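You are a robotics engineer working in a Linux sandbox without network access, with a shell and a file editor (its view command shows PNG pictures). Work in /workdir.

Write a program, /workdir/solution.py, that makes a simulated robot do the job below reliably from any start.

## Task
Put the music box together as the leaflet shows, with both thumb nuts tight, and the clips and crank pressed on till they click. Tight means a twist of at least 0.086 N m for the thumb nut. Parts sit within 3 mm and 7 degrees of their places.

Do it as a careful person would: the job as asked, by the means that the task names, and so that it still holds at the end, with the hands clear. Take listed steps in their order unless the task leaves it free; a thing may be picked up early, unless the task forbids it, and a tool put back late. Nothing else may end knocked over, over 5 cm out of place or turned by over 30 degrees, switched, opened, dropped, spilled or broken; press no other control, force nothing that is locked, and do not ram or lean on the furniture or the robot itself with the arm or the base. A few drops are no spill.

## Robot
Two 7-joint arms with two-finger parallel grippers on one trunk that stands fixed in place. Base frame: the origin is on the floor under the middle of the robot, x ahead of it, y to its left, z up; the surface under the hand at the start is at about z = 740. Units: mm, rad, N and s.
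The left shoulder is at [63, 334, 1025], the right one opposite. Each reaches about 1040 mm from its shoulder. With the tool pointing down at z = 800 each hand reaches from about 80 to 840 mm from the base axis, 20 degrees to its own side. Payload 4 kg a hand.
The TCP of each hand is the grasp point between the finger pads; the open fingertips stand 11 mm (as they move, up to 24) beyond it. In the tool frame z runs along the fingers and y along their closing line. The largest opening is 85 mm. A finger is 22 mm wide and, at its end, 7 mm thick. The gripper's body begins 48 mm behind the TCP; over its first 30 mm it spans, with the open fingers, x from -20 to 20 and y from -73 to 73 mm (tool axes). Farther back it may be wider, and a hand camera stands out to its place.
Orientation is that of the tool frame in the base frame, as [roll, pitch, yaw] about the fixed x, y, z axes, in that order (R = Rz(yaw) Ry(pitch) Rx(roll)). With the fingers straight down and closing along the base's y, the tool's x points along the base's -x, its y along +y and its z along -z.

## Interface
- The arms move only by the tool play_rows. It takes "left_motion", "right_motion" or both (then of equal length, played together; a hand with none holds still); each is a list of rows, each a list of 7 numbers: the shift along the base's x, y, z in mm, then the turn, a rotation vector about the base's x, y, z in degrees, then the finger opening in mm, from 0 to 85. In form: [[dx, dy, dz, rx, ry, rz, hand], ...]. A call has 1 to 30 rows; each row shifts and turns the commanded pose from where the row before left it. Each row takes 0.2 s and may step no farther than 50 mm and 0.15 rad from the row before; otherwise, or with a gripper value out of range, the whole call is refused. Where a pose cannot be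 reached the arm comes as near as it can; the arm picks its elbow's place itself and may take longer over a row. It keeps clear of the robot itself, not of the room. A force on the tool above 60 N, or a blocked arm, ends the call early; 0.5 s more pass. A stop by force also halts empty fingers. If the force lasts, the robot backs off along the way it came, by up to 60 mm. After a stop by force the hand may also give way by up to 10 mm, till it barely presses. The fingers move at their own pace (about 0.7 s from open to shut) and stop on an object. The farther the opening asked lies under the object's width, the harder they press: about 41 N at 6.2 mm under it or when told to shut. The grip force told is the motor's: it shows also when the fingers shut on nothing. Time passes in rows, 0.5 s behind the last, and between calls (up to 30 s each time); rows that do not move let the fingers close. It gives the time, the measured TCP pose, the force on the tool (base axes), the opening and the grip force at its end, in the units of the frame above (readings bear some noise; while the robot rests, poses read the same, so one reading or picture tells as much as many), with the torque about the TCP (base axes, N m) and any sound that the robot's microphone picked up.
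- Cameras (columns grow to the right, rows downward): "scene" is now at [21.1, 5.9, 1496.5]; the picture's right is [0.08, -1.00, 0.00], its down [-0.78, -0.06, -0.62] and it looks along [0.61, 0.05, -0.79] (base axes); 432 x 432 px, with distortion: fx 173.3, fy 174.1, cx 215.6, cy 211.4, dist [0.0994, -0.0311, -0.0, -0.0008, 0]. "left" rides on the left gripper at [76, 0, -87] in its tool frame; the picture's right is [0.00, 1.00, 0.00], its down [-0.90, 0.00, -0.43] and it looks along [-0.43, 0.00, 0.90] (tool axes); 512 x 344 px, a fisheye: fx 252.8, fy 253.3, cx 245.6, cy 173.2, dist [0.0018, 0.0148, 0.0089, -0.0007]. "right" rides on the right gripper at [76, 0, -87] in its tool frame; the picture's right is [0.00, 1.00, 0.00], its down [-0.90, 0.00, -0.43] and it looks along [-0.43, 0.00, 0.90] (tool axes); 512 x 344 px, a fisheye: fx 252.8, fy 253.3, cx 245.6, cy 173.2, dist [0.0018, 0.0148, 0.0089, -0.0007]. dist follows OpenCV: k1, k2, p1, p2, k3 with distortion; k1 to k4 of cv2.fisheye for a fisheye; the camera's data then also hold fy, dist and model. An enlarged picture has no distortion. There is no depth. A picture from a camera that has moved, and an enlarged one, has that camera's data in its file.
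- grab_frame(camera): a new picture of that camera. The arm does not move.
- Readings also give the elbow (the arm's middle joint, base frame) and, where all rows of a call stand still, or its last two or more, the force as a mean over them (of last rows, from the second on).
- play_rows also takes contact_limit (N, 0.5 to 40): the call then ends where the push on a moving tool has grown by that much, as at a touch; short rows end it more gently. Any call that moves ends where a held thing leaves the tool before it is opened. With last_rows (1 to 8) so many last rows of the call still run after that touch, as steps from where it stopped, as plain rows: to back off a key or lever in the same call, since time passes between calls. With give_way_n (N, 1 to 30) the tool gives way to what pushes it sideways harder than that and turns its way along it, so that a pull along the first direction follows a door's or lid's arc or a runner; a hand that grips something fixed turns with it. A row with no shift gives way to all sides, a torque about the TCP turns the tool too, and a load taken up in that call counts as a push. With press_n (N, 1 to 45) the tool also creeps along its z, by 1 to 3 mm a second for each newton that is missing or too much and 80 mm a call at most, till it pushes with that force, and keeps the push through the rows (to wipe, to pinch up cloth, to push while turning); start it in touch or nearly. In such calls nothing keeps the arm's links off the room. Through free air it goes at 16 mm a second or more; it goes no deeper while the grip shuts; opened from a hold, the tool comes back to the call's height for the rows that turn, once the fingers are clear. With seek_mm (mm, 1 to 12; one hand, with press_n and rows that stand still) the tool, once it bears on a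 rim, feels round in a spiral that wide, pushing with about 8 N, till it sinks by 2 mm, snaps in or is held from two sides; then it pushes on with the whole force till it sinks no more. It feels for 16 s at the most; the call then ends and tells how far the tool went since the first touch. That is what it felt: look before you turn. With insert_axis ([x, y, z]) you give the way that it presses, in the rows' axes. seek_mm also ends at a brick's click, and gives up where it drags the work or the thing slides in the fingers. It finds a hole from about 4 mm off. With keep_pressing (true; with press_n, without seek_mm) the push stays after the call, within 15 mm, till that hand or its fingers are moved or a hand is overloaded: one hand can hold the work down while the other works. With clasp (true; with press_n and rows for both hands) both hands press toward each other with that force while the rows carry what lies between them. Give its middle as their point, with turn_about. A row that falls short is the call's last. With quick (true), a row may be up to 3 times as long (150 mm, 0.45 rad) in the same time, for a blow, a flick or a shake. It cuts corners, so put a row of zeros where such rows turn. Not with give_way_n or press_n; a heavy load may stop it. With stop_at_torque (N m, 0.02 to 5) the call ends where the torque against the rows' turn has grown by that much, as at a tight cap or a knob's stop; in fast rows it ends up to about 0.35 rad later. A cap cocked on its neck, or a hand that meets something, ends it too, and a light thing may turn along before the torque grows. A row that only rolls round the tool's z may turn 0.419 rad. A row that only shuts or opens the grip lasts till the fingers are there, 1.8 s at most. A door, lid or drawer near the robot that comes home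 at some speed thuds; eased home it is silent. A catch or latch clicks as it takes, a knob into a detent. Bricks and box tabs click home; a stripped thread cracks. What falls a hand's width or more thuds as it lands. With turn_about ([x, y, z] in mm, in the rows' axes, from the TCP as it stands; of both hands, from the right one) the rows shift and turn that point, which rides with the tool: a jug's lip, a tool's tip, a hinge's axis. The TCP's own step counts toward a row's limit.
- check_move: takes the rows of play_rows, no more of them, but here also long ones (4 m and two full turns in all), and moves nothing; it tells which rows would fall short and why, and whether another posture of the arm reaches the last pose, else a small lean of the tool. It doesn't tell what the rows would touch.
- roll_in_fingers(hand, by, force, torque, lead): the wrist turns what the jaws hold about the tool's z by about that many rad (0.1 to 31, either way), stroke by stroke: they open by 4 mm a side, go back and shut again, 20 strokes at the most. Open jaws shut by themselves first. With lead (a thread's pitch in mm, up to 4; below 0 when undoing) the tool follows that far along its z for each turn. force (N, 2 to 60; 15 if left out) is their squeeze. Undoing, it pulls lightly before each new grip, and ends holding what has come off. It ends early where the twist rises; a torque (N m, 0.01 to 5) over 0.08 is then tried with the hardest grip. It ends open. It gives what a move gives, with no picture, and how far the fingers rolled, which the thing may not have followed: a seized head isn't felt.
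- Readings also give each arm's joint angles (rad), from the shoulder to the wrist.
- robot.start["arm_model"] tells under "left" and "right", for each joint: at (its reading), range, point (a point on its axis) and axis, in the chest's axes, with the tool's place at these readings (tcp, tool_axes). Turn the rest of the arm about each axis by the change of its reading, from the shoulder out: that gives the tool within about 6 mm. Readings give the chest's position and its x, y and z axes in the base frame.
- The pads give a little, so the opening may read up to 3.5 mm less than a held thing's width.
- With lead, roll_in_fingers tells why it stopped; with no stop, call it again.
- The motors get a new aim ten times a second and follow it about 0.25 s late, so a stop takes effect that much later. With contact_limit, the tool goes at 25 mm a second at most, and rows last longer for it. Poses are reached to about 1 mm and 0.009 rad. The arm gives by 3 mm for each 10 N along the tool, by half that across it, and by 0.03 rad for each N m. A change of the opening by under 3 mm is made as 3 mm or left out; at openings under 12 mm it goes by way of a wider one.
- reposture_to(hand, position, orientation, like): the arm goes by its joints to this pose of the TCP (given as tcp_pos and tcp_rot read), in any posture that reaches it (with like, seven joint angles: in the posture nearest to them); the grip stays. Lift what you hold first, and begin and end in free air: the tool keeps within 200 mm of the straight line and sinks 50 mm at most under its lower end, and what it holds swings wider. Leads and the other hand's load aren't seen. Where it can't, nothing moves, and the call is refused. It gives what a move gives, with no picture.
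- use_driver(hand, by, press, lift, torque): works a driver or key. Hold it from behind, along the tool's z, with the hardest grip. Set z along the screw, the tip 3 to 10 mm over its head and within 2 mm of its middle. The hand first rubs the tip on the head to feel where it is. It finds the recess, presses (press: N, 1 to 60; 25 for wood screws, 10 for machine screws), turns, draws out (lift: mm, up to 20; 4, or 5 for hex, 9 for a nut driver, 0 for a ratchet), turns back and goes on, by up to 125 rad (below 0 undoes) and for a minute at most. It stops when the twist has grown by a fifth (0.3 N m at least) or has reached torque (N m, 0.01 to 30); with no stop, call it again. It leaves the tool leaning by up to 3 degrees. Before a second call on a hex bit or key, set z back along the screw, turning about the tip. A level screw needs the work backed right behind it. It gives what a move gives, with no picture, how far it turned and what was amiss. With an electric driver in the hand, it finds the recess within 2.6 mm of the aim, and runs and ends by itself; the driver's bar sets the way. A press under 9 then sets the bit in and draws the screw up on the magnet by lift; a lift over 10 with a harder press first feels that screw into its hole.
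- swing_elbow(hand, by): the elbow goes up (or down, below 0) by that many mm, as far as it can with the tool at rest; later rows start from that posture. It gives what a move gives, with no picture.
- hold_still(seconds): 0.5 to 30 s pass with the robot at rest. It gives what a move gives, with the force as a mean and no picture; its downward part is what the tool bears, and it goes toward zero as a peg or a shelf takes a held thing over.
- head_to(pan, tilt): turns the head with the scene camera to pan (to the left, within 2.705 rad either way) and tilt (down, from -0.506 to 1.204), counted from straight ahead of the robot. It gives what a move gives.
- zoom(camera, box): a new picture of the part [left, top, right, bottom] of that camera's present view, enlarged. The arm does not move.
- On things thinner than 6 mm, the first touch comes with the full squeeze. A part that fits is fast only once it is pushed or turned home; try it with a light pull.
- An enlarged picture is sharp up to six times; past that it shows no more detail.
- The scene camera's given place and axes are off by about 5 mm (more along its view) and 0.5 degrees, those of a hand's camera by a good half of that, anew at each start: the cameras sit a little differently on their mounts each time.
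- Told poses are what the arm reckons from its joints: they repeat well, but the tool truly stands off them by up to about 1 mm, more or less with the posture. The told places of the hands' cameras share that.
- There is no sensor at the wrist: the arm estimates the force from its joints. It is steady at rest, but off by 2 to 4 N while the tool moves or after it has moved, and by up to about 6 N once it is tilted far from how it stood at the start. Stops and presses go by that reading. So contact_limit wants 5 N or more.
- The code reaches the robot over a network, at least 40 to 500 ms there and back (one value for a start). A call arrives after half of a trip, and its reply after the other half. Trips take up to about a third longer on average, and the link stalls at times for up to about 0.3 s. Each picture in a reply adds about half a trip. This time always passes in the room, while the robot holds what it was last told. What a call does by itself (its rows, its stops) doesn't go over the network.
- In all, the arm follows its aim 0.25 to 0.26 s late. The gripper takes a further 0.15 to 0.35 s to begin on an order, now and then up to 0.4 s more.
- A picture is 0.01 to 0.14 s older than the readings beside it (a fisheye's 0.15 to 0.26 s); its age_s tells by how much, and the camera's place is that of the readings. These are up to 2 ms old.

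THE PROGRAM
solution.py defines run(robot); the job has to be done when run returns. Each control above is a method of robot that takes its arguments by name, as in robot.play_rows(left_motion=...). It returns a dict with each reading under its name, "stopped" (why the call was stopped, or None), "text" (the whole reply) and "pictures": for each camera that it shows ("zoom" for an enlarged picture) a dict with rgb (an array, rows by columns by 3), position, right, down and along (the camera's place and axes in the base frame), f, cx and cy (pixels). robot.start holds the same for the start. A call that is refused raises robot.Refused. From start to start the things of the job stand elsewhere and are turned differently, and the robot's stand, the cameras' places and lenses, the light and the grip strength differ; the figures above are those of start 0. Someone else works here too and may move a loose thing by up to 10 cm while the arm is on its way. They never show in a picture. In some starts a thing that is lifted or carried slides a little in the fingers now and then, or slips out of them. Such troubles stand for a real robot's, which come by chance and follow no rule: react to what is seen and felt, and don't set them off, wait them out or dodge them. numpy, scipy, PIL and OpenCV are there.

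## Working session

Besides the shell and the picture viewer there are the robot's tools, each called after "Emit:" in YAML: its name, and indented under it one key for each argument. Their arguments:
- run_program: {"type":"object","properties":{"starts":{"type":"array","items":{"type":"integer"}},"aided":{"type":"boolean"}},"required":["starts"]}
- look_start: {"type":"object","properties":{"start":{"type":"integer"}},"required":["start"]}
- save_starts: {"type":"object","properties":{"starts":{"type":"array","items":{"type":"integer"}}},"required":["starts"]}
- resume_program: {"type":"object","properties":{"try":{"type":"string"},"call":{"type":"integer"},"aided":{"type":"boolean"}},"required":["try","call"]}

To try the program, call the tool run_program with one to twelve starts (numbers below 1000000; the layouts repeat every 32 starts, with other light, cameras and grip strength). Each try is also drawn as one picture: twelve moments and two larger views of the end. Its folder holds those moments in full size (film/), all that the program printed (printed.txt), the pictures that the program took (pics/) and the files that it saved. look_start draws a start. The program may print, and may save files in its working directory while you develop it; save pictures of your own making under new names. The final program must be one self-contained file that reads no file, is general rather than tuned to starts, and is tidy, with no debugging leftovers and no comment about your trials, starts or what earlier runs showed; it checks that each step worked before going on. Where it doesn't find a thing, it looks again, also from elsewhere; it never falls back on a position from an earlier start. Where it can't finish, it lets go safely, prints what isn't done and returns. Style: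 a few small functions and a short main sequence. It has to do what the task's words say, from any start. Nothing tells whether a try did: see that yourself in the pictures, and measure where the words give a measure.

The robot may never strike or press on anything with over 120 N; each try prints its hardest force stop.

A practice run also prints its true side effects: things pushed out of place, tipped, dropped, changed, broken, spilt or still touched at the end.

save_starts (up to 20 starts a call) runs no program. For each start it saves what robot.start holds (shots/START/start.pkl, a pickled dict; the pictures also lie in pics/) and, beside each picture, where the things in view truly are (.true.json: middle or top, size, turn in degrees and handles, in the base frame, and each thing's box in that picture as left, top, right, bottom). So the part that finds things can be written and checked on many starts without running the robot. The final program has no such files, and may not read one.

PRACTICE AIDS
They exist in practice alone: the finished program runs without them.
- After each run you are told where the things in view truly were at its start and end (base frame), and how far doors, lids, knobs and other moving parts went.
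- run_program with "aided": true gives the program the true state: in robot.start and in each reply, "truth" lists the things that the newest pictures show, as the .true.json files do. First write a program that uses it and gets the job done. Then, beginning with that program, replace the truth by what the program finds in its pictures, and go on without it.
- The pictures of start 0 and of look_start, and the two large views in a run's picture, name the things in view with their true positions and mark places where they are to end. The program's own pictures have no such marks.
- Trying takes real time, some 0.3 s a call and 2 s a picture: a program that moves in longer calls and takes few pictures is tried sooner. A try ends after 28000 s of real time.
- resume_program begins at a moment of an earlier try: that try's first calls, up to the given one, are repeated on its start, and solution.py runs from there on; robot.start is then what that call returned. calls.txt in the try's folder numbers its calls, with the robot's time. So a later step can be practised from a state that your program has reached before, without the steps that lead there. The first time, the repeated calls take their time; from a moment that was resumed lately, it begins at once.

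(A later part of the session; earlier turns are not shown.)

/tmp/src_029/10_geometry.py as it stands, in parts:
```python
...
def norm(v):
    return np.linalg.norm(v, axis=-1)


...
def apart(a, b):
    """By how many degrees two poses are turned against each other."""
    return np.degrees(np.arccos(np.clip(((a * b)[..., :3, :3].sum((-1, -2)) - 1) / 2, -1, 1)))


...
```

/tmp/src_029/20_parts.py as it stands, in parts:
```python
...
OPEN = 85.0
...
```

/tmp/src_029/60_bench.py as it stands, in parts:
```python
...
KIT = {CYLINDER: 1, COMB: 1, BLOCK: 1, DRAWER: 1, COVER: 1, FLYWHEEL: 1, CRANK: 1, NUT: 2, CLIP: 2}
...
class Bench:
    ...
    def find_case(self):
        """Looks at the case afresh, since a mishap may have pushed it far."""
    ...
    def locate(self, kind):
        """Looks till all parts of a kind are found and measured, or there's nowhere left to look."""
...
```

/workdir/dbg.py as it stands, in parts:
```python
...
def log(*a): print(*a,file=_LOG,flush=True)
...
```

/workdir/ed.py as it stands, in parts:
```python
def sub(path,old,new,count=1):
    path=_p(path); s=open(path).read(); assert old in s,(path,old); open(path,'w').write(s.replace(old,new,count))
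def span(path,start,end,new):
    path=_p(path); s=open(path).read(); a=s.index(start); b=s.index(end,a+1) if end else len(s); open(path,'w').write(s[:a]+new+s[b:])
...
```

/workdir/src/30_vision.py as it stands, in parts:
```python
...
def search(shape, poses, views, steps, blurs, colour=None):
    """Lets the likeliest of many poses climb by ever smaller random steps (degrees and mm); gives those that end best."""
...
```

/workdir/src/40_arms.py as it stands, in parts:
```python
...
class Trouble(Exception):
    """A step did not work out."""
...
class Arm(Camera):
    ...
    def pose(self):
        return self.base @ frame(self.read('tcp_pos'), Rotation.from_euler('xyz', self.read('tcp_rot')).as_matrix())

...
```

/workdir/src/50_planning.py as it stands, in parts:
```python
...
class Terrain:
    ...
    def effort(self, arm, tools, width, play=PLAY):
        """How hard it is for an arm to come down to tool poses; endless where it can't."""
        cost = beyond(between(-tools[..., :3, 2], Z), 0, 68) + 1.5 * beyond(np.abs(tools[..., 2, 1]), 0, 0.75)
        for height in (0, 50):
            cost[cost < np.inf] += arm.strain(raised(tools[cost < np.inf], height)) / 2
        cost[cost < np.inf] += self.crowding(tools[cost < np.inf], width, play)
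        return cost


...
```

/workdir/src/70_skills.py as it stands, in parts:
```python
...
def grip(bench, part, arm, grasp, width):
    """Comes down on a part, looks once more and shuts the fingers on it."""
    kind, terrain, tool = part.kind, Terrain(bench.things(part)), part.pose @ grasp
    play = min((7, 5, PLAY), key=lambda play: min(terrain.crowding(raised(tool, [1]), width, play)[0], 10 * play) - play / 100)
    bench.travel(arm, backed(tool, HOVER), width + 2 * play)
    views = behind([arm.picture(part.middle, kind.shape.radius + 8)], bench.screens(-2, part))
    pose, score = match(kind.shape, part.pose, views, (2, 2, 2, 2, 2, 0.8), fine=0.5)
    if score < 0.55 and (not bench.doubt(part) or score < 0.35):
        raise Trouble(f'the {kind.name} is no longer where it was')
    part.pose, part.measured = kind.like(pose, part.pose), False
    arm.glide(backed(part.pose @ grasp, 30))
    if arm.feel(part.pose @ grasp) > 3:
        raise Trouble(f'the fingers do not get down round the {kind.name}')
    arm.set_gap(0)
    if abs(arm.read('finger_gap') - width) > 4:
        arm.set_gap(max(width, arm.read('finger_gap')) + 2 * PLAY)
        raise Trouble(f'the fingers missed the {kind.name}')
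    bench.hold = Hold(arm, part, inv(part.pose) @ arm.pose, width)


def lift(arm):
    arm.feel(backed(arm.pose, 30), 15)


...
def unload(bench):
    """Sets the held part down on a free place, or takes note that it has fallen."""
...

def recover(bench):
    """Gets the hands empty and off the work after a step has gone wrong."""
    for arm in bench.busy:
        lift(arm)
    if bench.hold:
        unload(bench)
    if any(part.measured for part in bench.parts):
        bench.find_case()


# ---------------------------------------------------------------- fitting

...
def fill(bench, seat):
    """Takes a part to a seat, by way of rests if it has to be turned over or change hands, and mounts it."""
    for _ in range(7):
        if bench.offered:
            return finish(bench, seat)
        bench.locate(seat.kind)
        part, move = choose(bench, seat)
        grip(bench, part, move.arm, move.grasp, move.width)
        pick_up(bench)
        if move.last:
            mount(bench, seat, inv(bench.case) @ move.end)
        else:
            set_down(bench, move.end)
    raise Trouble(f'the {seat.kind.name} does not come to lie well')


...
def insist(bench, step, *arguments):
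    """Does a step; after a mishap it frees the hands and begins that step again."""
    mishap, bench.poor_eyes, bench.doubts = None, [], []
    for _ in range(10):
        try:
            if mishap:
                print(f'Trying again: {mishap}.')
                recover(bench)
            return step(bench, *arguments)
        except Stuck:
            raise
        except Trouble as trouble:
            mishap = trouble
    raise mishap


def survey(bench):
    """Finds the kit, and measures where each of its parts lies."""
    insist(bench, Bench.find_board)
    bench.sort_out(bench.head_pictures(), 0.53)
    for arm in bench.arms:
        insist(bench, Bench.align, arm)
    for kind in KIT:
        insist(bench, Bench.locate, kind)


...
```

```bash
cd /workdir && cat src/40_arms.py && cat dbg.py && cat ed.py build.py
```

```text
# ---------------------------------------------------------------- the robot (poses in the kit's frame)

class Trouble(Exception):
    """A step did not work out."""


class Stuck(Trouble):
    """A part neither goes home nor can be taken away again."""


class Link:
    """The robot, with its latest readings."""

    def __init__(self, robot):
        self.robot, self.readings, self.clicked, self.popped = robot, dict(robot.start), False, False

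    def call(self, name, **arguments):
        try:
            reply = getattr(self.robot, name)(**arguments)
        except self.robot.Refused as refusal:
            raise Trouble(f'{name} was refused: {refusal}') from None
        self.readings.update(reply)
        self.clicked |= any(sound in str(reply.get('heard')) for sound in ('snap', 'click'))
        self.popped |= 'pop' in str(reply.get('heard'))
        return reply


class Camera:
    def __init__(self, link, name):
        self.link, self.name, self.lens = link, name, link.robot.start['pictures'][name]
        self.base = frame(-MAT_Z * Z)   # where the robot stands, as this camera sees the kit
        self.error = frame()            # how the camera sits off its told place
        self.mat = None                 # the mat's tone under this camera's colour cast; the first picture has to show it

    def zoom(self, offset, half):
        """An enlarged picture; its offset from the lens's axis and its half width count in focal lengths."""
        half = np.clip(self.lens['f'] * half, 39, 168)
        centre = (self.lens['cx'], self.lens['cy']) + self.lens['f'] * offset
        centre = np.clip(centre, half, self.lens['rgb'].shape[1::-1] - half)
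        reply = self.link.call('zoom', camera=self.name, box=np.r_[centre - half, centre + half].round().astype(int).tolist())
        if self.mat is None:
            self.mat = bluest_tone(reply['pictures']['zoom']['rgb'])
        view = View(reply['pictures']['zoom'], self.mat)
        view.pose = self.base @ view.pose @ self.error
        return view


class Arm(Camera):
    def __init__(self, link, name):
        super().__init__(link, name)
        model = link.readings['arm_model'][name]
        points, axes = np.array(model['point']), np.array(model['axis'])
        limbs = np.diff([*points[1::2], model['tcp']], axis=0)
        self.shoulder, self.lengths = points[1] + link.readings['chest position'], norm(limbs)
        self.outward, self.signs = int(np.sign(self.shoulder[1])), np.ones(7)
        self.signs[::2] = np.sign(dot(axes[::2], np.array([Z, *limbs])))
        self.mount = inv(self.pose) @ self.base @ View(self.lens).pose
        self.gap = OPEN

    def read(self, name):
        return self.link.readings[f'{self.name}_{name}']

    @property
    def pose(self):
        return self.base @ frame(self.read('tcp_pos'), Rotation.from_euler('xyz', self.read('tcp_rot')).as_matrix())

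    @property
    def force(self):
        return self.base[:3, :3] @ self.read('force')

    @property
    def home(self):
        return self.base @ frame((330, 560 * self.outward, MAT_Z + 290)) @ turn(X, 180)

    def posture(self, tools):
        """Near enough the joint angles for tool poses, with the elbow up; and where the wrist then is."""
        upper, fore, hand = self.lengths
        tools = inv(self.base) @ tools
        along = tools[..., :3, 2]
        wrist = tools[..., :3, 3] - hand * along - self.shoulder
        span, toward = norm(wrist)[..., None], unit(wrist)
        ahead = np.clip((upper ** 2 - fore ** 2 + span ** 2) / (2 * span * upper), -0.9999, 0.9999)
        first = ahead * toward + np.sqrt(1 - ahead ** 2) * unit(Z - toward[..., 2:] * toward)
        second = unit(wrist - upper * first)
        hinges = np.cross(Z, first), np.cross(first, second), np.cross(second, along)
        joints = [angle_about(Z, Y, hinges[0]), np.radians(between(Z, first)),
                  angle_about(first, *hinges[:2]), np.radians(between(first, second)),
                  angle_about(second, *hinges[1:]), np.radians(between(second, along)),
                  angle_about(along, hinges[2], -tools[..., :3, 1])]
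        return np.stack(joints, -1) * self.signs, wrist + self.shoulder

    def strain(self, tools):
        """How awkward tool poses are for this arm; endless where they are out of its reach."""
        joints, wrist = self.posture(tools)
        joints, span, full = np.abs(joints), norm(wrist - self.shoulder), self.lengths[:2].sum()
        return (2 * beyond(span, full - 70, full - 3) + beyond(span, 360, 275) + beyond(wrist[..., 0], 300, 190)
                + beyond(joints[..., 4], 1.3, 2.5) + beyond(joints[..., 5], 1.6, 1.96) + beyond(joints[..., 5], 0.7, 0.2)
                + beyond(joints[..., 6], 1.8, 2.8) + beyond(-self.outward * wrist[..., 1], 0, 320))

    def eased(self, tools):
        """Tool poses, leant a little toward the shoulder where they would stretch the arm too far."""
        reach = (self.posture(tools)[1] - self.shoulder) @ self.base[:3, :3].T
        lean = np.clip((norm(reach) - self.lengths[:2].sum() + 10) / self.lengths[2], 0, 0.15)
        return nudged(tools, np.c_[lean[:, None] * unit(np.cross(tools[:, :3, 2], reach)), 0 * reach], tools[:, :3, 3])

    def rows(self, poses, pace):
        rows, poses = [], inv(self.base) @ np.array(poses)
        for a, b in zip(poses, poses[1:]):
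            twist = twist_between(a, b, a[:3, 3])
            count = int(max(norm(twist[3:]) / pace, norm(twist[:3]) / 0.145)) + 1
            rows += [np.r_[twist[3:] / count, np.degrees(twist[:3]) / count, self.gap].tolist()] * count
        return rows

    def play(self, *poses, pace=35, pause=0, **options):
        """Goes through poses in straight lines, at so many mm a row, and then stands for some rows."""
        rows = self.rows([self.pose, *poses], pace) + [[0.0] * 6 + [self.gap]] * pause
        for start in range(0, len(rows), 30):
            reply = self.link.call('play_rows', **{f'{self.name}_motion': rows[start:start + 30]}, **options)
            if reply['stopped'] or 'out of reach' in reply['text']:
                break
        return reply

    def glide(self, *poses, pace=35):
        """Goes through poses in free air. If it falls short, as after a push, it takes up the way from where it is."""
        poses = np.array(poses)
        for _ in range(5):
            stopped = self.play(*poses, pace=pace, pause=1)['stopped']
            if stopped:
                raise Trouble(f'the {self.name} arm was {stopped}')
            shifts, turns = (poses - self.pose)[:, :3, 3], apart(poses, self.pose)
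            if norm(shifts[-1]) < 2.5 and turns[-1] < 1.5:
                return
            if dot(self.force, unit(shifts[-1])) < -15:
                raise Trouble(f'something is in the way of the {self.name} hand')
            poses = poses[min(np.argmin(norm(shifts) + 4 * turns) + 1, len(poses) - 1):]
        raise Trouble(f'the {self.name} arm does not get there')

    def feel(self, tool, limit=7):
        """Goes slowly toward a pose till something is in the way; tells by how much it falls short."""
        for _ in range(4):
            before = self.pose
            if not self.play(tool, pace=2.5, pause=2, contact_limit=limit)['stopped'] or norm((before - self.pose)[:3, 3]) < 1.2:
                break
        return norm((tool - self.pose)[:3, 3])

    def press(self, direction, force, wipe=None, **options):
        """Pushes with a force, standing still or wiping sideways by some way."""
        way, pause = ([], 7) if wipe is None else ([frame(wipe) @ self.pose], 2)
        self.play(*way, pace=0.6, pause=pause, press_n=force, insert_axis=(direction @ self.base[:3, :3]).tolist(), **options)

    def raise_elbow(self):
        sag = self.shoulder[2] + self.lengths[0] * np.cos(self.posture(self.pose)[0][1]) - self.read('elbow')[2]
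        if sag > 30:
            self.link.call('swing_elbow', hand=self.name, by=float(sag))

    def set_gap(self, gap):
        gap = float(np.clip(gap, 0, OPEN))
        if gap != self.gap:
            self.gap = gap
            self.play(pause=3)

    def go_home(self):
        home = inv(self.base) @ self.home
        self.link.call('reposture_to', hand=self.name, position=home[:3, 3].tolist(), like=self.posture(self.home)[0].tolist(),
                       orientation=Rotation.from_matrix(home[:3, :3]).as_euler('xyz').tolist())

    def picture(self, point, radius):
        """An enlarged picture of a ball of space."""
        sight, gap = apply(inv(self.pose @ self.mount), point), self.read('finger_gap')
        view = self.zoom(np.radians(between(sight, Z)) * unit(sight[:2]), np.arctan(radius / norm(sight)))
        view.tool = view.pose @ inv(self.mount)
        view.screens = [(Shape(fingers(gap, tip_of(gap)) + BODY[:1]), view.tool, 0.7)]
        return view

    def calibrate(self):
        """Finds how the camera truly sits, from where it sees the open fingers; tells whether that worked."""
        view = self.picture(self.pose[:3, 3], 70)
        view.screens = [(Shape(mirrored((-12, 50, -60), (9, 70, 6), 1, 'black')), view.tool, 0)]
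        tool, score = match(pads(self.read('finger_gap')), view.tool, [view], (0.3, 0.3, 0.3, 3.5, 3.5, 3.5), fine=0.5)
        if score > 0.62:
            self.error, self.mount = self.error @ inv(self.mount) @ inv(tool) @ view.pose, inv(tool) @ view.pose
        return score > 0.62


# ---- development hooks (not part of the final program)
import pickle, time as _time, traceback
from PIL import Image
np.set_printoptions(precision=2,suppress=True,linewidth=200)
_LOG=open('log.txt','w'); _N=[0]; _CALLS=[0]; _T0=_time.process_time()
def log(*a): print(*a,file=_LOG,flush=True)
def brief(p): return f'{p[:3,3]} r{np.degrees(rotvec(p))}'
def _draw(view,items,size=512):
    im=(255*(view.rgb/255)**.75).astype(np.uint8); k=size/im.shape[0]; im=cv2.resize(im,None,fx=k,fy=k)
    for shape,pose in items:
        p,t,w=shape.outline(apply(inv(pose),view.eye)); p=apply(pose,p); s=view.shows(p)
        for (u,v),ww in zip((view.project(p[s])+.5)*k-.5,w[s]): cv2.circle(im,(int(u*16),int(v*16)),9,(0,255,0) if ww>.9 else (255,0,255),-1,cv2.LINE_AA,4)
    return im
def shot(view,items,name):
    _N[0]+=1; im=_draw(view,items); cv2.putText(im,f'{_N[0]} {name}',(4,18),0,.6,(255,255,0),2); Image.fromarray(im).save(f'd{_N[0]:03d}.jpg',quality=88); return _N[0]
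_NAMES={id(k.shape):k.name.split()[-1] for k in KIT}; _NAMES.update({id(CASE):'case',id(BOARD):'board'})
_depth=[0]
def _wrap(f):
    def g(shape,pose,views,*a,**k):
        _depth[0]+=1
        try: r=f(shape,pose,views,*a,**k)
        finally: _depth[0]-=1
        if _depth[0]==0:
            sh=getattr(shape,'shape',shape); nm=_NAMES.get(id(sh),'other')
            n=shot(views[-1],[(sh,r[0])],f'{nm} {r[1]:.2f}')
            kind=[k for k in KIT if k.shape is sh]; q=kind[0].like(r[0],pose) if kind else r[0]
            tw=twist_between(pose,q,apply(pose,sh.middle))
            log(f'  d{n} {f.__name__} {nm} {r[1]:.2f} at {apply(q,sh.middle)} moved {tw[3:]} {np.degrees(tw[:3])}')
            pickle.dump(dict(name=nm,prior=pose,pose=r[0],score=r[1],args=a,views=[dict(mat=v.usual_mat,pose=v.pose,f=v.f,centre=v.centre,rgb=v.rgb.astype(np.uint8),tool=getattr(v,'tool',None),
              screens=[(s.boxes,s.rods,p,m) for s,p,m in v.screens]) for v in views]),open(f'd{n:03d}.pkl','wb')) if KEEP else 0
        return r
    return g
KEEP=True
match=_wrap(match); recognise=_wrap(recognise)
_in_hand=in_hand
def in_hand(kind,pose,view):
    def match(shape,p,views):
        q,s=_in_hand(kind,pose,view); return view.tool@q,s
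    q,s=_wrap(match)(kind.shape,view.tool@pose,[view.within(inv(view.tool))]); return inv(view.tool)@q,s
_SEEN={}
def _truth(r):
    try:
        T=r.get('truth') or []; T=T.get('things',T) if isinstance(T,dict) else T
        for t in T:
            p=np.array(t.get('centre',t.get('middle')),float); old=_SEEN.setdefault(t['name'],[])
            if not any(norm(p-q)<3.5 for q in old):
                old.append(p); log('  TRUTH',t['name'],apply(_ARMS[0].base,p).round(),{k:v for k,v in t.items() if 'yaw' in k or 'tilt' in k})
    except Exception as e: log('  truth?',e,str(r.get('truth'))[:200])
_fb=Bench.find_board
def find_board(self): _fb(self); _SEEN.clear(); log('LEAF',[apply(p,np.array([0,0,150.])).round() for s,p in self.fixtures[1:]],'kit',inv(self.arms[0].base)[:3,3].round())
Bench.find_board=find_board
_call=Link.call
def _logged(self,name,**a):
    _CALLS[0]+=1
    try: r=_call(self,name,**a)
    except Trouble as t: log('  REFUSED',t); raise
    _truth(r)
    if name not in('zoom','head_to'):
        side=a.get('hand') or ('left' if 'left_motion' in a else 'right'); arm=[x for x in _ARMS if x.name==side][0]
        rows=np.array(a.get(side+'_motion',[[0]*7])); opts={k:v for k,v in a.items() if k not in('left_motion','right_motion','position','orientation','like','hand')}
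        extra={k:(v[:75] if isinstance(v,str) else v) for k,v in r.items() if not k.startswith(('left','right','chest','head','stopped in')) and k not in('text','pictures','t','truth') and v}
        extra.update({'REACH':str(v)[:90] for k,v in r.items() if 'reach' in k})
        dj=(np.array(arm.read('joint angles'))-arm.posture(arm.pose)[0]+np.pi)%(2*np.pi)-np.pi
        log(f'{_CALLS[0]} {side[0]} {name[:4]} n{len(rows)} d{rows[:,:3].sum(0)} -> {arm.pose[:3,3]} F{np.array(arm.read("force")).round(1)} g{arm.read("finger_gap"):.1f}/{arm.read("grip_force"):.0f} dj{np.abs(dj).max():.2f}',opts or '',extra or '')
    return r
Link.call=_logged
_ARMS=[]; _ainit=Arm.__init__
def _ai(self,*a): _ainit(self,*a); _ARMS.append(self)
Arm.__init__=_ai
_choose=choose
def choose(bench,seat):
    t=_time.process_time(); part,m=_choose(bench,seat)
    log(f'PLAN {seat.kind.name} cost {m.cost:.2f} {m.arm.name} w{m.width} last={m.last} from {part.middle.round()} tilts {between(-(part.pose@m.grasp)[:3,2],Z):.0f} {between(-(m.end@m.grasp)[:3,2],Z):.0f} end {m.end[:3,3].round()} cpu {_time.process_time()-t:.0f}'); return part,m
_insist=insist
def insist(bench,step,*a):
    log('=====',step.__name__,*[getattr(getattr(x,'kind',x),'name','') for x in a],'t',bench.link.readings['t']); return _insist(bench,step,*a)
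_tinit=Trouble.__init__
def _ti(self,*a): _tinit(self,*a); log('TROUBLE',*a)
Trouble.__init__=_ti
_run=run
def run(robot):
    try: _run(robot)
    except Exception: log(traceback.format_exc()); print('crash')
    log('cpu',_time.process_time()-_T0)
def sub(path,old,new,count=1):
    path=_p(path); s=open(path).read(); assert old in s,(path,old); open(path,'w').write(s.replace(old,new,count))
def span(path,start,end,new):
    path=_p(path); s=open(path).read(); a=s.index(start); b=s.index(end,a+1) if end else len(s); open(path,'w').write(s[:a]+new+s[b:])
def _p(p):
    import glob
    return glob.glob(f'/workdir/src/{p}*')[0] if isinstance(p,int) else p
import glob,sys
src=''.join(open(f).read() for f in sorted(glob.glob('/workdir/src/*.py'))).rstrip()+'\n'
for extra in sys.argv[1:]: src+='\n\n'+open(extra).read()
open('/workdir/solution.py','w').write(src); compile(src,'s','exec'); print(src.count('\n'),'lines')
```

```bash
cd /workdir && cp -r src keep/src_036 && cat > e1.py <<'EOF'
from ed import *
sub(40,'''class Stuck(Trouble):''','''class Blocked(Trouble):
    """A hand has met something where the way seemed free."""


class Stuck(Trouble):''')
sub(40,'''        self.gap = OPEN

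    def read''','''        self.gap = OPEN
        self.shunned = []   # the poses in which the hand has been blocked in this step

    def read''')
sub(40,'''            if stopped:
                raise Trouble(f'the {self.name} arm was {stopped}')''','''            if stopped:
                raise Blocked(f'the {self.name} arm was {stopped}')''')
sub(40,'''raise Trouble(f'something is in the way''','''raise Blocked(f'something is in the way''')
sub(50,'''        for height in (0, 50):
''','''        for pose in arm.shunned:
            cost += 2 * (norm((tools - pose)[..., :2, 3]) < 60) * (1 + (apart(tools, pose) < 25))
        for height in (0, 50):
''')
sub(70,'''raise Trouble(f'the fingers do not get down''','''raise Blocked(f'the fingers do not get down''')
span(70,'def recover(bench):','# ---------------------------------------------------------------- fitting','''def recover(bench, mishap):
    """Gets the hands empty and off the work after a mishap. What lies round a blocked hand may have been moved."""
    for arm in bench.busy:
        if isinstance(mishap, Blocked):
            arm.shunned.append(arm.pose)
            for part in bench.parts:
                part.measured &= part.fitted or norm((part.middle - arm.pose[:3, 3])[:2]) > part.kind.shape.radius + 180
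        lift(arm)
    if bench.hold:
        unload(bench)
    if any(part.measured for part in bench.parts):
        bench.find_case()


''')
sub(70,'''        bench.locate(seat.kind)
        part, move''','''        for kind in KIT:
            bench.locate(kind)
        part, move''')
sub(70,'''                recover(bench)
            return step''','''                recover(bench, mishap)
            return step''')
sub(70,'''            recover(bench)
    with suppress''','''            recover(bench, trouble)
    with suppress''')
EOF
python3 e1.py && python3 build.py dbg.py && ls -d */ | head -20; ls runs 2>/dev/null | tail -15; grep -h "TROUBLE" runs/03[26]*/log.txt runs/03[26]*/*/log.txt 2>/dev/null | sort | uniq -c | sort -rn
```

```text
1952 lines
data/
keep/
pics/
runs/
shots/
src/
start0/
v/
034_start66
035_start58
035_start66
036_start59
036_start63
036_start64
036_start65
036_start67
036_start68
036_start69
036_start70
036_start71
036_start72
036_start73
036_start91
     14 TROUBLE the fingers do not get down round the crank
     11 TROUBLE the case is not to be seen
      7 TROUBLE the trinket drawer does not go in
      4 TROUBLE the bearing clip is not in its seat
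      3 TROUBLE the thumb nut is no longer where it was
      3 TROUBLE the pin cylinder does not sit right
      3 TROUBLE the crank is not in the fingers
      2 TROUBLE the right arm was stopped in row 2 (right hand): the arm was blocked (hand on something outside); the commanded pose is now the measured one
      2 TROUBLE the right arm was stopped in row 10 (right hand): the held thing left the tool; the commanded pose is now the measured one
      2 TROUBLE the right arm does not get there
      2 TROUBLE the pin cylinder sits badly in the fingers
      1 TROUBLE the thumb nut is not in the fingers
      1 TROUBLE the thumb nut has slid in the fingers
      1 TROUBLE the steel comb does not sit right
      1 TROUBLE the right arm was stopped in row 8 (right hand): the held thing left the tool; the commanded pose is now the measured one
      1 TROUBLE the right arm was stopped in row 7 (right hand): the held thing left the tool; the commanded pose is now the measured one
      1 TROUBLE the right arm was stopped in row 6 (right hand): the held thing left the tool; the commanded pose is now the measured one
      1 TROUBLE the right arm was stopped in row 4 (right hand): the held thing left the tool; the commanded pose is now the measured one
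      1 TROUBLE the right arm was stopped in row 23 (right hand): the held thing left the tool; the commanded pose is now the measured one
      1 TROUBLE the right arm was stopped in row 2 (right hand): the force on the tool passed its limit at 74 N (the readings are from after the stop); the commanded pose is now the measured one
      1 TROUBLE the right arm was stopped in row 2 (right hand): the force on the tool passed its limit at 63 N (the readings are from after the stop); the commanded pose is now the measured one
      1 TROUBLE the left arm was stopped in row 8 (left hand): the held thing left the tool; the commanded pose is now the measured one
      1 TROUBLE the left arm was stopped in row 7 (left hand): the held thing left the tool; the commanded pose is now the measured one
      1 TROUBLE the left arm was stopped in row 10 (left hand): the held thing left the tool; the commanded pose is now the measured one
      1 TROUBLE the left arm does not get there
      1 TROUBLE the fingers missed the bearing clip
      1 TROUBLE the crank is not in its seat
      1 TROUBLE the crank does not go in
      1 TROUBLE the comb block is not in the fingers
      1 TROUBLE the comb block is no longer where it was
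      1 TROUBLE the clear cover is no longer where it was
      1 TROUBLE the bearing clip is no longer where it was
      1 TROUBLE something is in the way of the right hand
      1 TROUBLE something is in the way of the left hand
```

```bash
cd /workdir; cat m_ins.py
```

```text
import re,glob,sys,numpy as np
num=lambda s:np.array(s.split(),float)
name,ax=sys.argv[1],int(sys.argv[2])
for f in sorted(glob.glob('runs/*/log.txt')):
    if int(f[5:8])<int(sys.argv[3]): continue
    secs=[s for s in open(f).read().split('===== ') if s.startswith('fill '+name)]
    for s in secs:
        line=f[5:8]+'/'+f[14:].split('/')[0]; last={}; holding=False
        for l in s.split('\n'):
            if l.startswith('PLAN'): line+=' |'+re.search(r'cost \S+ (\w)',l)[1]+'/'.join(re.search(r'tilts (\d+) (\d+)',l).groups())+('' if 'last=True' in l else 'rest')
            if l.startswith('TROUBLE'): line+=' T:'+l[-14:].replace(' ','_')
            m=re.match(r'(\d+) ([lr]) (\w+) n(\d+) d\[(.*?)\] -> \[(.*?)\] F\[(.*?)\] g([\d.]+)/(\d+)',l)
            if not m: continue
            p,d=num(m[6]),num(m[5])
            if float(m[8])>2 and int(m[9])>10 and m[2] in last:
                sg=-1 if ax==2 else 1
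                if "'contact_limit': 7" in l and d[ax]*sg>3: line+=' %.0f%s'%((p-last[m[2]])[ax]*sg,'*' if 'stopped' in l else '')
                elif 'seek' in l or 'press_n' in l: line+=' s%.0f'%((p-last[m[2]])[ax]*sg)
            last[m[2]]=p
        print(line)
```

```bash
cd /workdir && cat > e2.py <<'EOF'
from ed import *
sub(40,'''raise Blocked(f'the {self.name} arm was {stopped}')''','''raise (Trouble if 'left the tool' in stopped else Blocked)(f'the {self.name} arm was {stopped}')''')
sub(70,'''    mishap, bench.poor_eyes, bench.doubts = None, [], []
''','''    mishap, bench.poor_eyes, bench.doubts = None, [], []
    for arm in bench.arms:
        arm.shunned = []
''')
EOF
python3 e2.py && python3 build.py dbg.py && python3 m_ins.py trinket 0 21 | cut -c1-200; grep -n "DRAWER\|^CASE" -A7 src/20_parts.py | head -60
```

```text
1954 lines
021/38 |r15/15rest |l1/0 3* 4* 4* 3* 38
021/39 |r3/0 38
021/41 |r2/0 3* 4* 3* 3* 38
021/42 |r10/0 3* 3* 4* 4* 4* 3* 3* 3* 4* T:does_not_go_in |r1/0 38
021/43 |r1/0 38
021/45 |r2/0 38
021/46 |r8/0 1* 4* 38
021/47 |r9/0 4* 4* 3* 3* 4* 4* 2* 3* 3* T:does_not_go_in |r2/0 39
021/49 |r8/0 38
021/51 |r2/0 38
021/66 |r4/0 T:e_measured_one |r4/0 39
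021/82 |r3/0 3* 4* 3* 4* 3* 4* 3* 3* 3* T:does_not_go_in |r2/0 38
032/24 |r4/0 4* 4* 4* 4* 3* 4* 4* 4* 4* T:does_not_go_in |r1/0 4* 4* 4* 4* 4* 4* 4* 3* 4* T:does_not_go_in |r1/0 4* 4* 4* 38
032/52 |r4/0 4* 38
032/53 |r2/0 38
032/54 |r7/0 39
032/55 |r2/0 3* 4* 4* 39
032/56 |r4/0 38
032/57 |r5/0 0* 2* 2* 2* 2* 2* 2* 2* 3* T:does_not_go_in |r2/0 3* 38
032/58 |r9/0 38
032/60 |r3/0rest |r1/0 38
032/61 |r9/0 38
032/62 |r9/0 2* 4* 2* 38
036/59 |r5/0 3* 3* 3* 3* 3* 3* 3* 3* 3* T:does_not_go_in |r1/0 38
036/63 |r1/0 38
036/64 |r4/0 2* 3* 3* 2* 2* 2* 2* 2* 2* T:does_not_go_in |r2/0 4* 3* 3* 3* 5* 4* 4* 3* 3* T:does_not_go_in |l2/0 T:_the_left_hand |l2/0 3* 3* 3* 4* 2* 3* 3* 3* 3* T:does_not_go_in |l2/0 3* 3* 3* 3* 38
036/65 |r7/0 38
036/67 |r1/0 38
036/68 |r8/0 4* 2* 4* 3* 5* T:not_to_be_seen |r2/0 2* 3* 4* 4* 4* 39
036/69 |r3/0 38
036/70 |r16/15rest |l2/0 38
036/71 |r3/0 38
036/72 |r2/0 38
036/73 |r2/0 39
036/91 |r5/0 2* 37
49:CASE = Shape([
50-    Box((-68, -105, 3), (68, 105, 39), 'walnut', 3), Box((-49.9, -85, 37), (49.9, 85, 45.9), 'steel', 0.8),
51-    Panel((-68, -27.6, 8.4), (-68, 27.6, 32), -X), Panel((-68.3, -94.3, 14.5), (-68.3, -38, 27.3), -X),
52-    Lathe((*BUSH, 0), 2, [(45.9, 7.85), (62, 7)], 'steel'), Hole((*BUSH, 62), Z, 2.55),
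53-    *(Lathe((*stud, 0), 2, [(45.9, 2.87), (81.2, 2.87), (82, 2.1)], 'steel') for stud in STUDS),
54-    *(Box((x + a, y - 3.9, 45.9), (x + b, y + 3.9, top), 'steel', 0.5)
55-      for x, y in POSTS for a, b, top in ((-13, -3.3, 76), (-3.3, 3.3, 67), (3.3, 12.8, 76)))], 3)
56-BOARD = Shape([
--
86:DRAWER = Kind('trinket drawer', Shape([
87-    Box((0, -27, 0), (66, 27, 3), 'pine', 1), *mirrored((0, 24, 3), (66, 27, 22), 1, 'pine', 1),
88-    *(Box((x, -24, 3), (x + 3, 24, 22), 'pine', 1) for x in (0, 63)), Box((-6.2, -31, -2), (0, 31, 26.3), 'copper', 2),
89-    Lathe((0, 0, 12), 0, [(-18.2, 4.4), (-16.8, 5.9), (-14.2, 5.9), (-12.2, 3), (-6, 3)], 'brass')], 2.5, faint=0.012),
90-    'copper', spins(1), [Z, -X], [-Z, Y, -Y],
91-    [*(((x, 0, 11), [Y, -Y], 54) for x in (16, 28, 45)), *(((20, y, 11), [Z, -Z], 22) for y in (-20, 20)),
92-     *(((29.9, y, 11), [X, -X], 72.2) for y in (-20, 20))])
93-CRANK = Kind('crank', Shape([
```

```bash
cd /workdir && sec(){ python3 - "$1" <<'EOF'
import sys,re
s=[s for s in open(f'runs/{sys.argv[1]}/log.txt').read().split('===== ') if s.startswith('fill trinket')][0]
for l in s.split('\n'):
    if l.startswith(('  d','PLAN','TROUBLE')): print(re.sub(r' +',' ',l).replace(' match','').replace('moved','m')[:110])
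    elif "'contact_limit': 7" in l and re.search(r'd\[ ?3[0-9]',l): print('   PECK',re.sub(r' +',' ',l.split('->')[1].split(' g')[0]))
EOF
}; sec 036_start59 | awk 'NR<=22 || NR>=58'
```

```text
PLAN trinket drawer cost 1.94 right w54.0 last=True from [-107. -390. 17.] tilts 5 0 end [-99. 2. 10.] cpu 9
 d146 drawer 0.80 at [-107.57 -390.36 17.41] m [-0.37 -0.39 0.6 ] [ 0.31 0.61 -0.06]
 d147 drawer 0.72 at [-107.88 -390.8 47.22] m [ 0.39 -0.31 -0.16] [ 0.11 0.37 -0.3 ]
 d148 drawer 0.74 at [-74.77 0.8 118.4 ] m [-0.02 -0.01 0.06] [-0.01 0.42 -0.05]
 d149 case 0.85 at [-0.44 1.06 42.15] m [-0.66 -0.24 -0.35] [ 0.3 0.07 -0.02]
 d150 drawer 0.78 at [-123.04 1.76 22.56] m [ 0.07 -0.06 0.02] [-0.42 -0.13 0.13]
 d151 case 0.94 at [-0.63 0.3 43.52] m [-0.13 -0.99 1.02] [ 0.02 -0.16 0. ]
 d152 drawer 0.77 at [-112.67 1.13 22.4 ] m [0.05 0.05 0.08] [ 0.12 -0.12 -0.07]
 d153 case 0.85 at [-0.33 0.07 43.27] m [ 0.17 -0.25 0.77] [ 0.09 -0.23 -0.08]
   PECK  [-117.82 1.4 34.05] F[-1.5 -1.6 1.5]
 d154 drawer 0.75 at [-113.85 0.24 22.64] m [-0.03 0. -0.01] [-0.01 -0.03 0.01]
 d155 case 0.90 at [-0.15 -0.18 43.45] m [ 0.01 -0.31 0.95] [-0.03 -0.38 -0.01]
   PECK  [-117.75 -0.51 33.35] F[-1.8 -1.6 0.9]
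 d156 drawer 0.72 at [-114.34 0. 21.93] m [0.01 0. 0. ] [-0.01 -0.02 0.01]
 d157 case 0.85 at [ 0.06 -0.07 43.24] m [-0.08 0.13 0.74] [ 0.04 -0.16 -0.04]
   PECK  [-117.78 0.49 35.15] F[-3.1 -1.6 0. ]
 d158 drawer 0.74 at [-113.54 0.5 23.83] m [-0. -0.01 0.02] [0. 0.02 0.02]
 d159 case 0.90 at [ 0.38 -0.25 43.48] m [ 0.2 -0.21 0.98] [-0.02 -0.37 -0.03]
   PECK  [-117.46 0.77 32.25] F[-2. -0.8 1.2]
 d160 drawer 0.76 at [-113.84 1.09 20.72] m [-0. -0.01 -0.01] [-0.03 -0.02 0.01]
 d161 case 0.85 at [ 0.58 -0.16 43.32] m [-0.07 0.11 0.82] [ 0. -0.09 0. ]
   PECK  [-117.14 1.05 34.45] F[-1.3 -1. 0.3]
```

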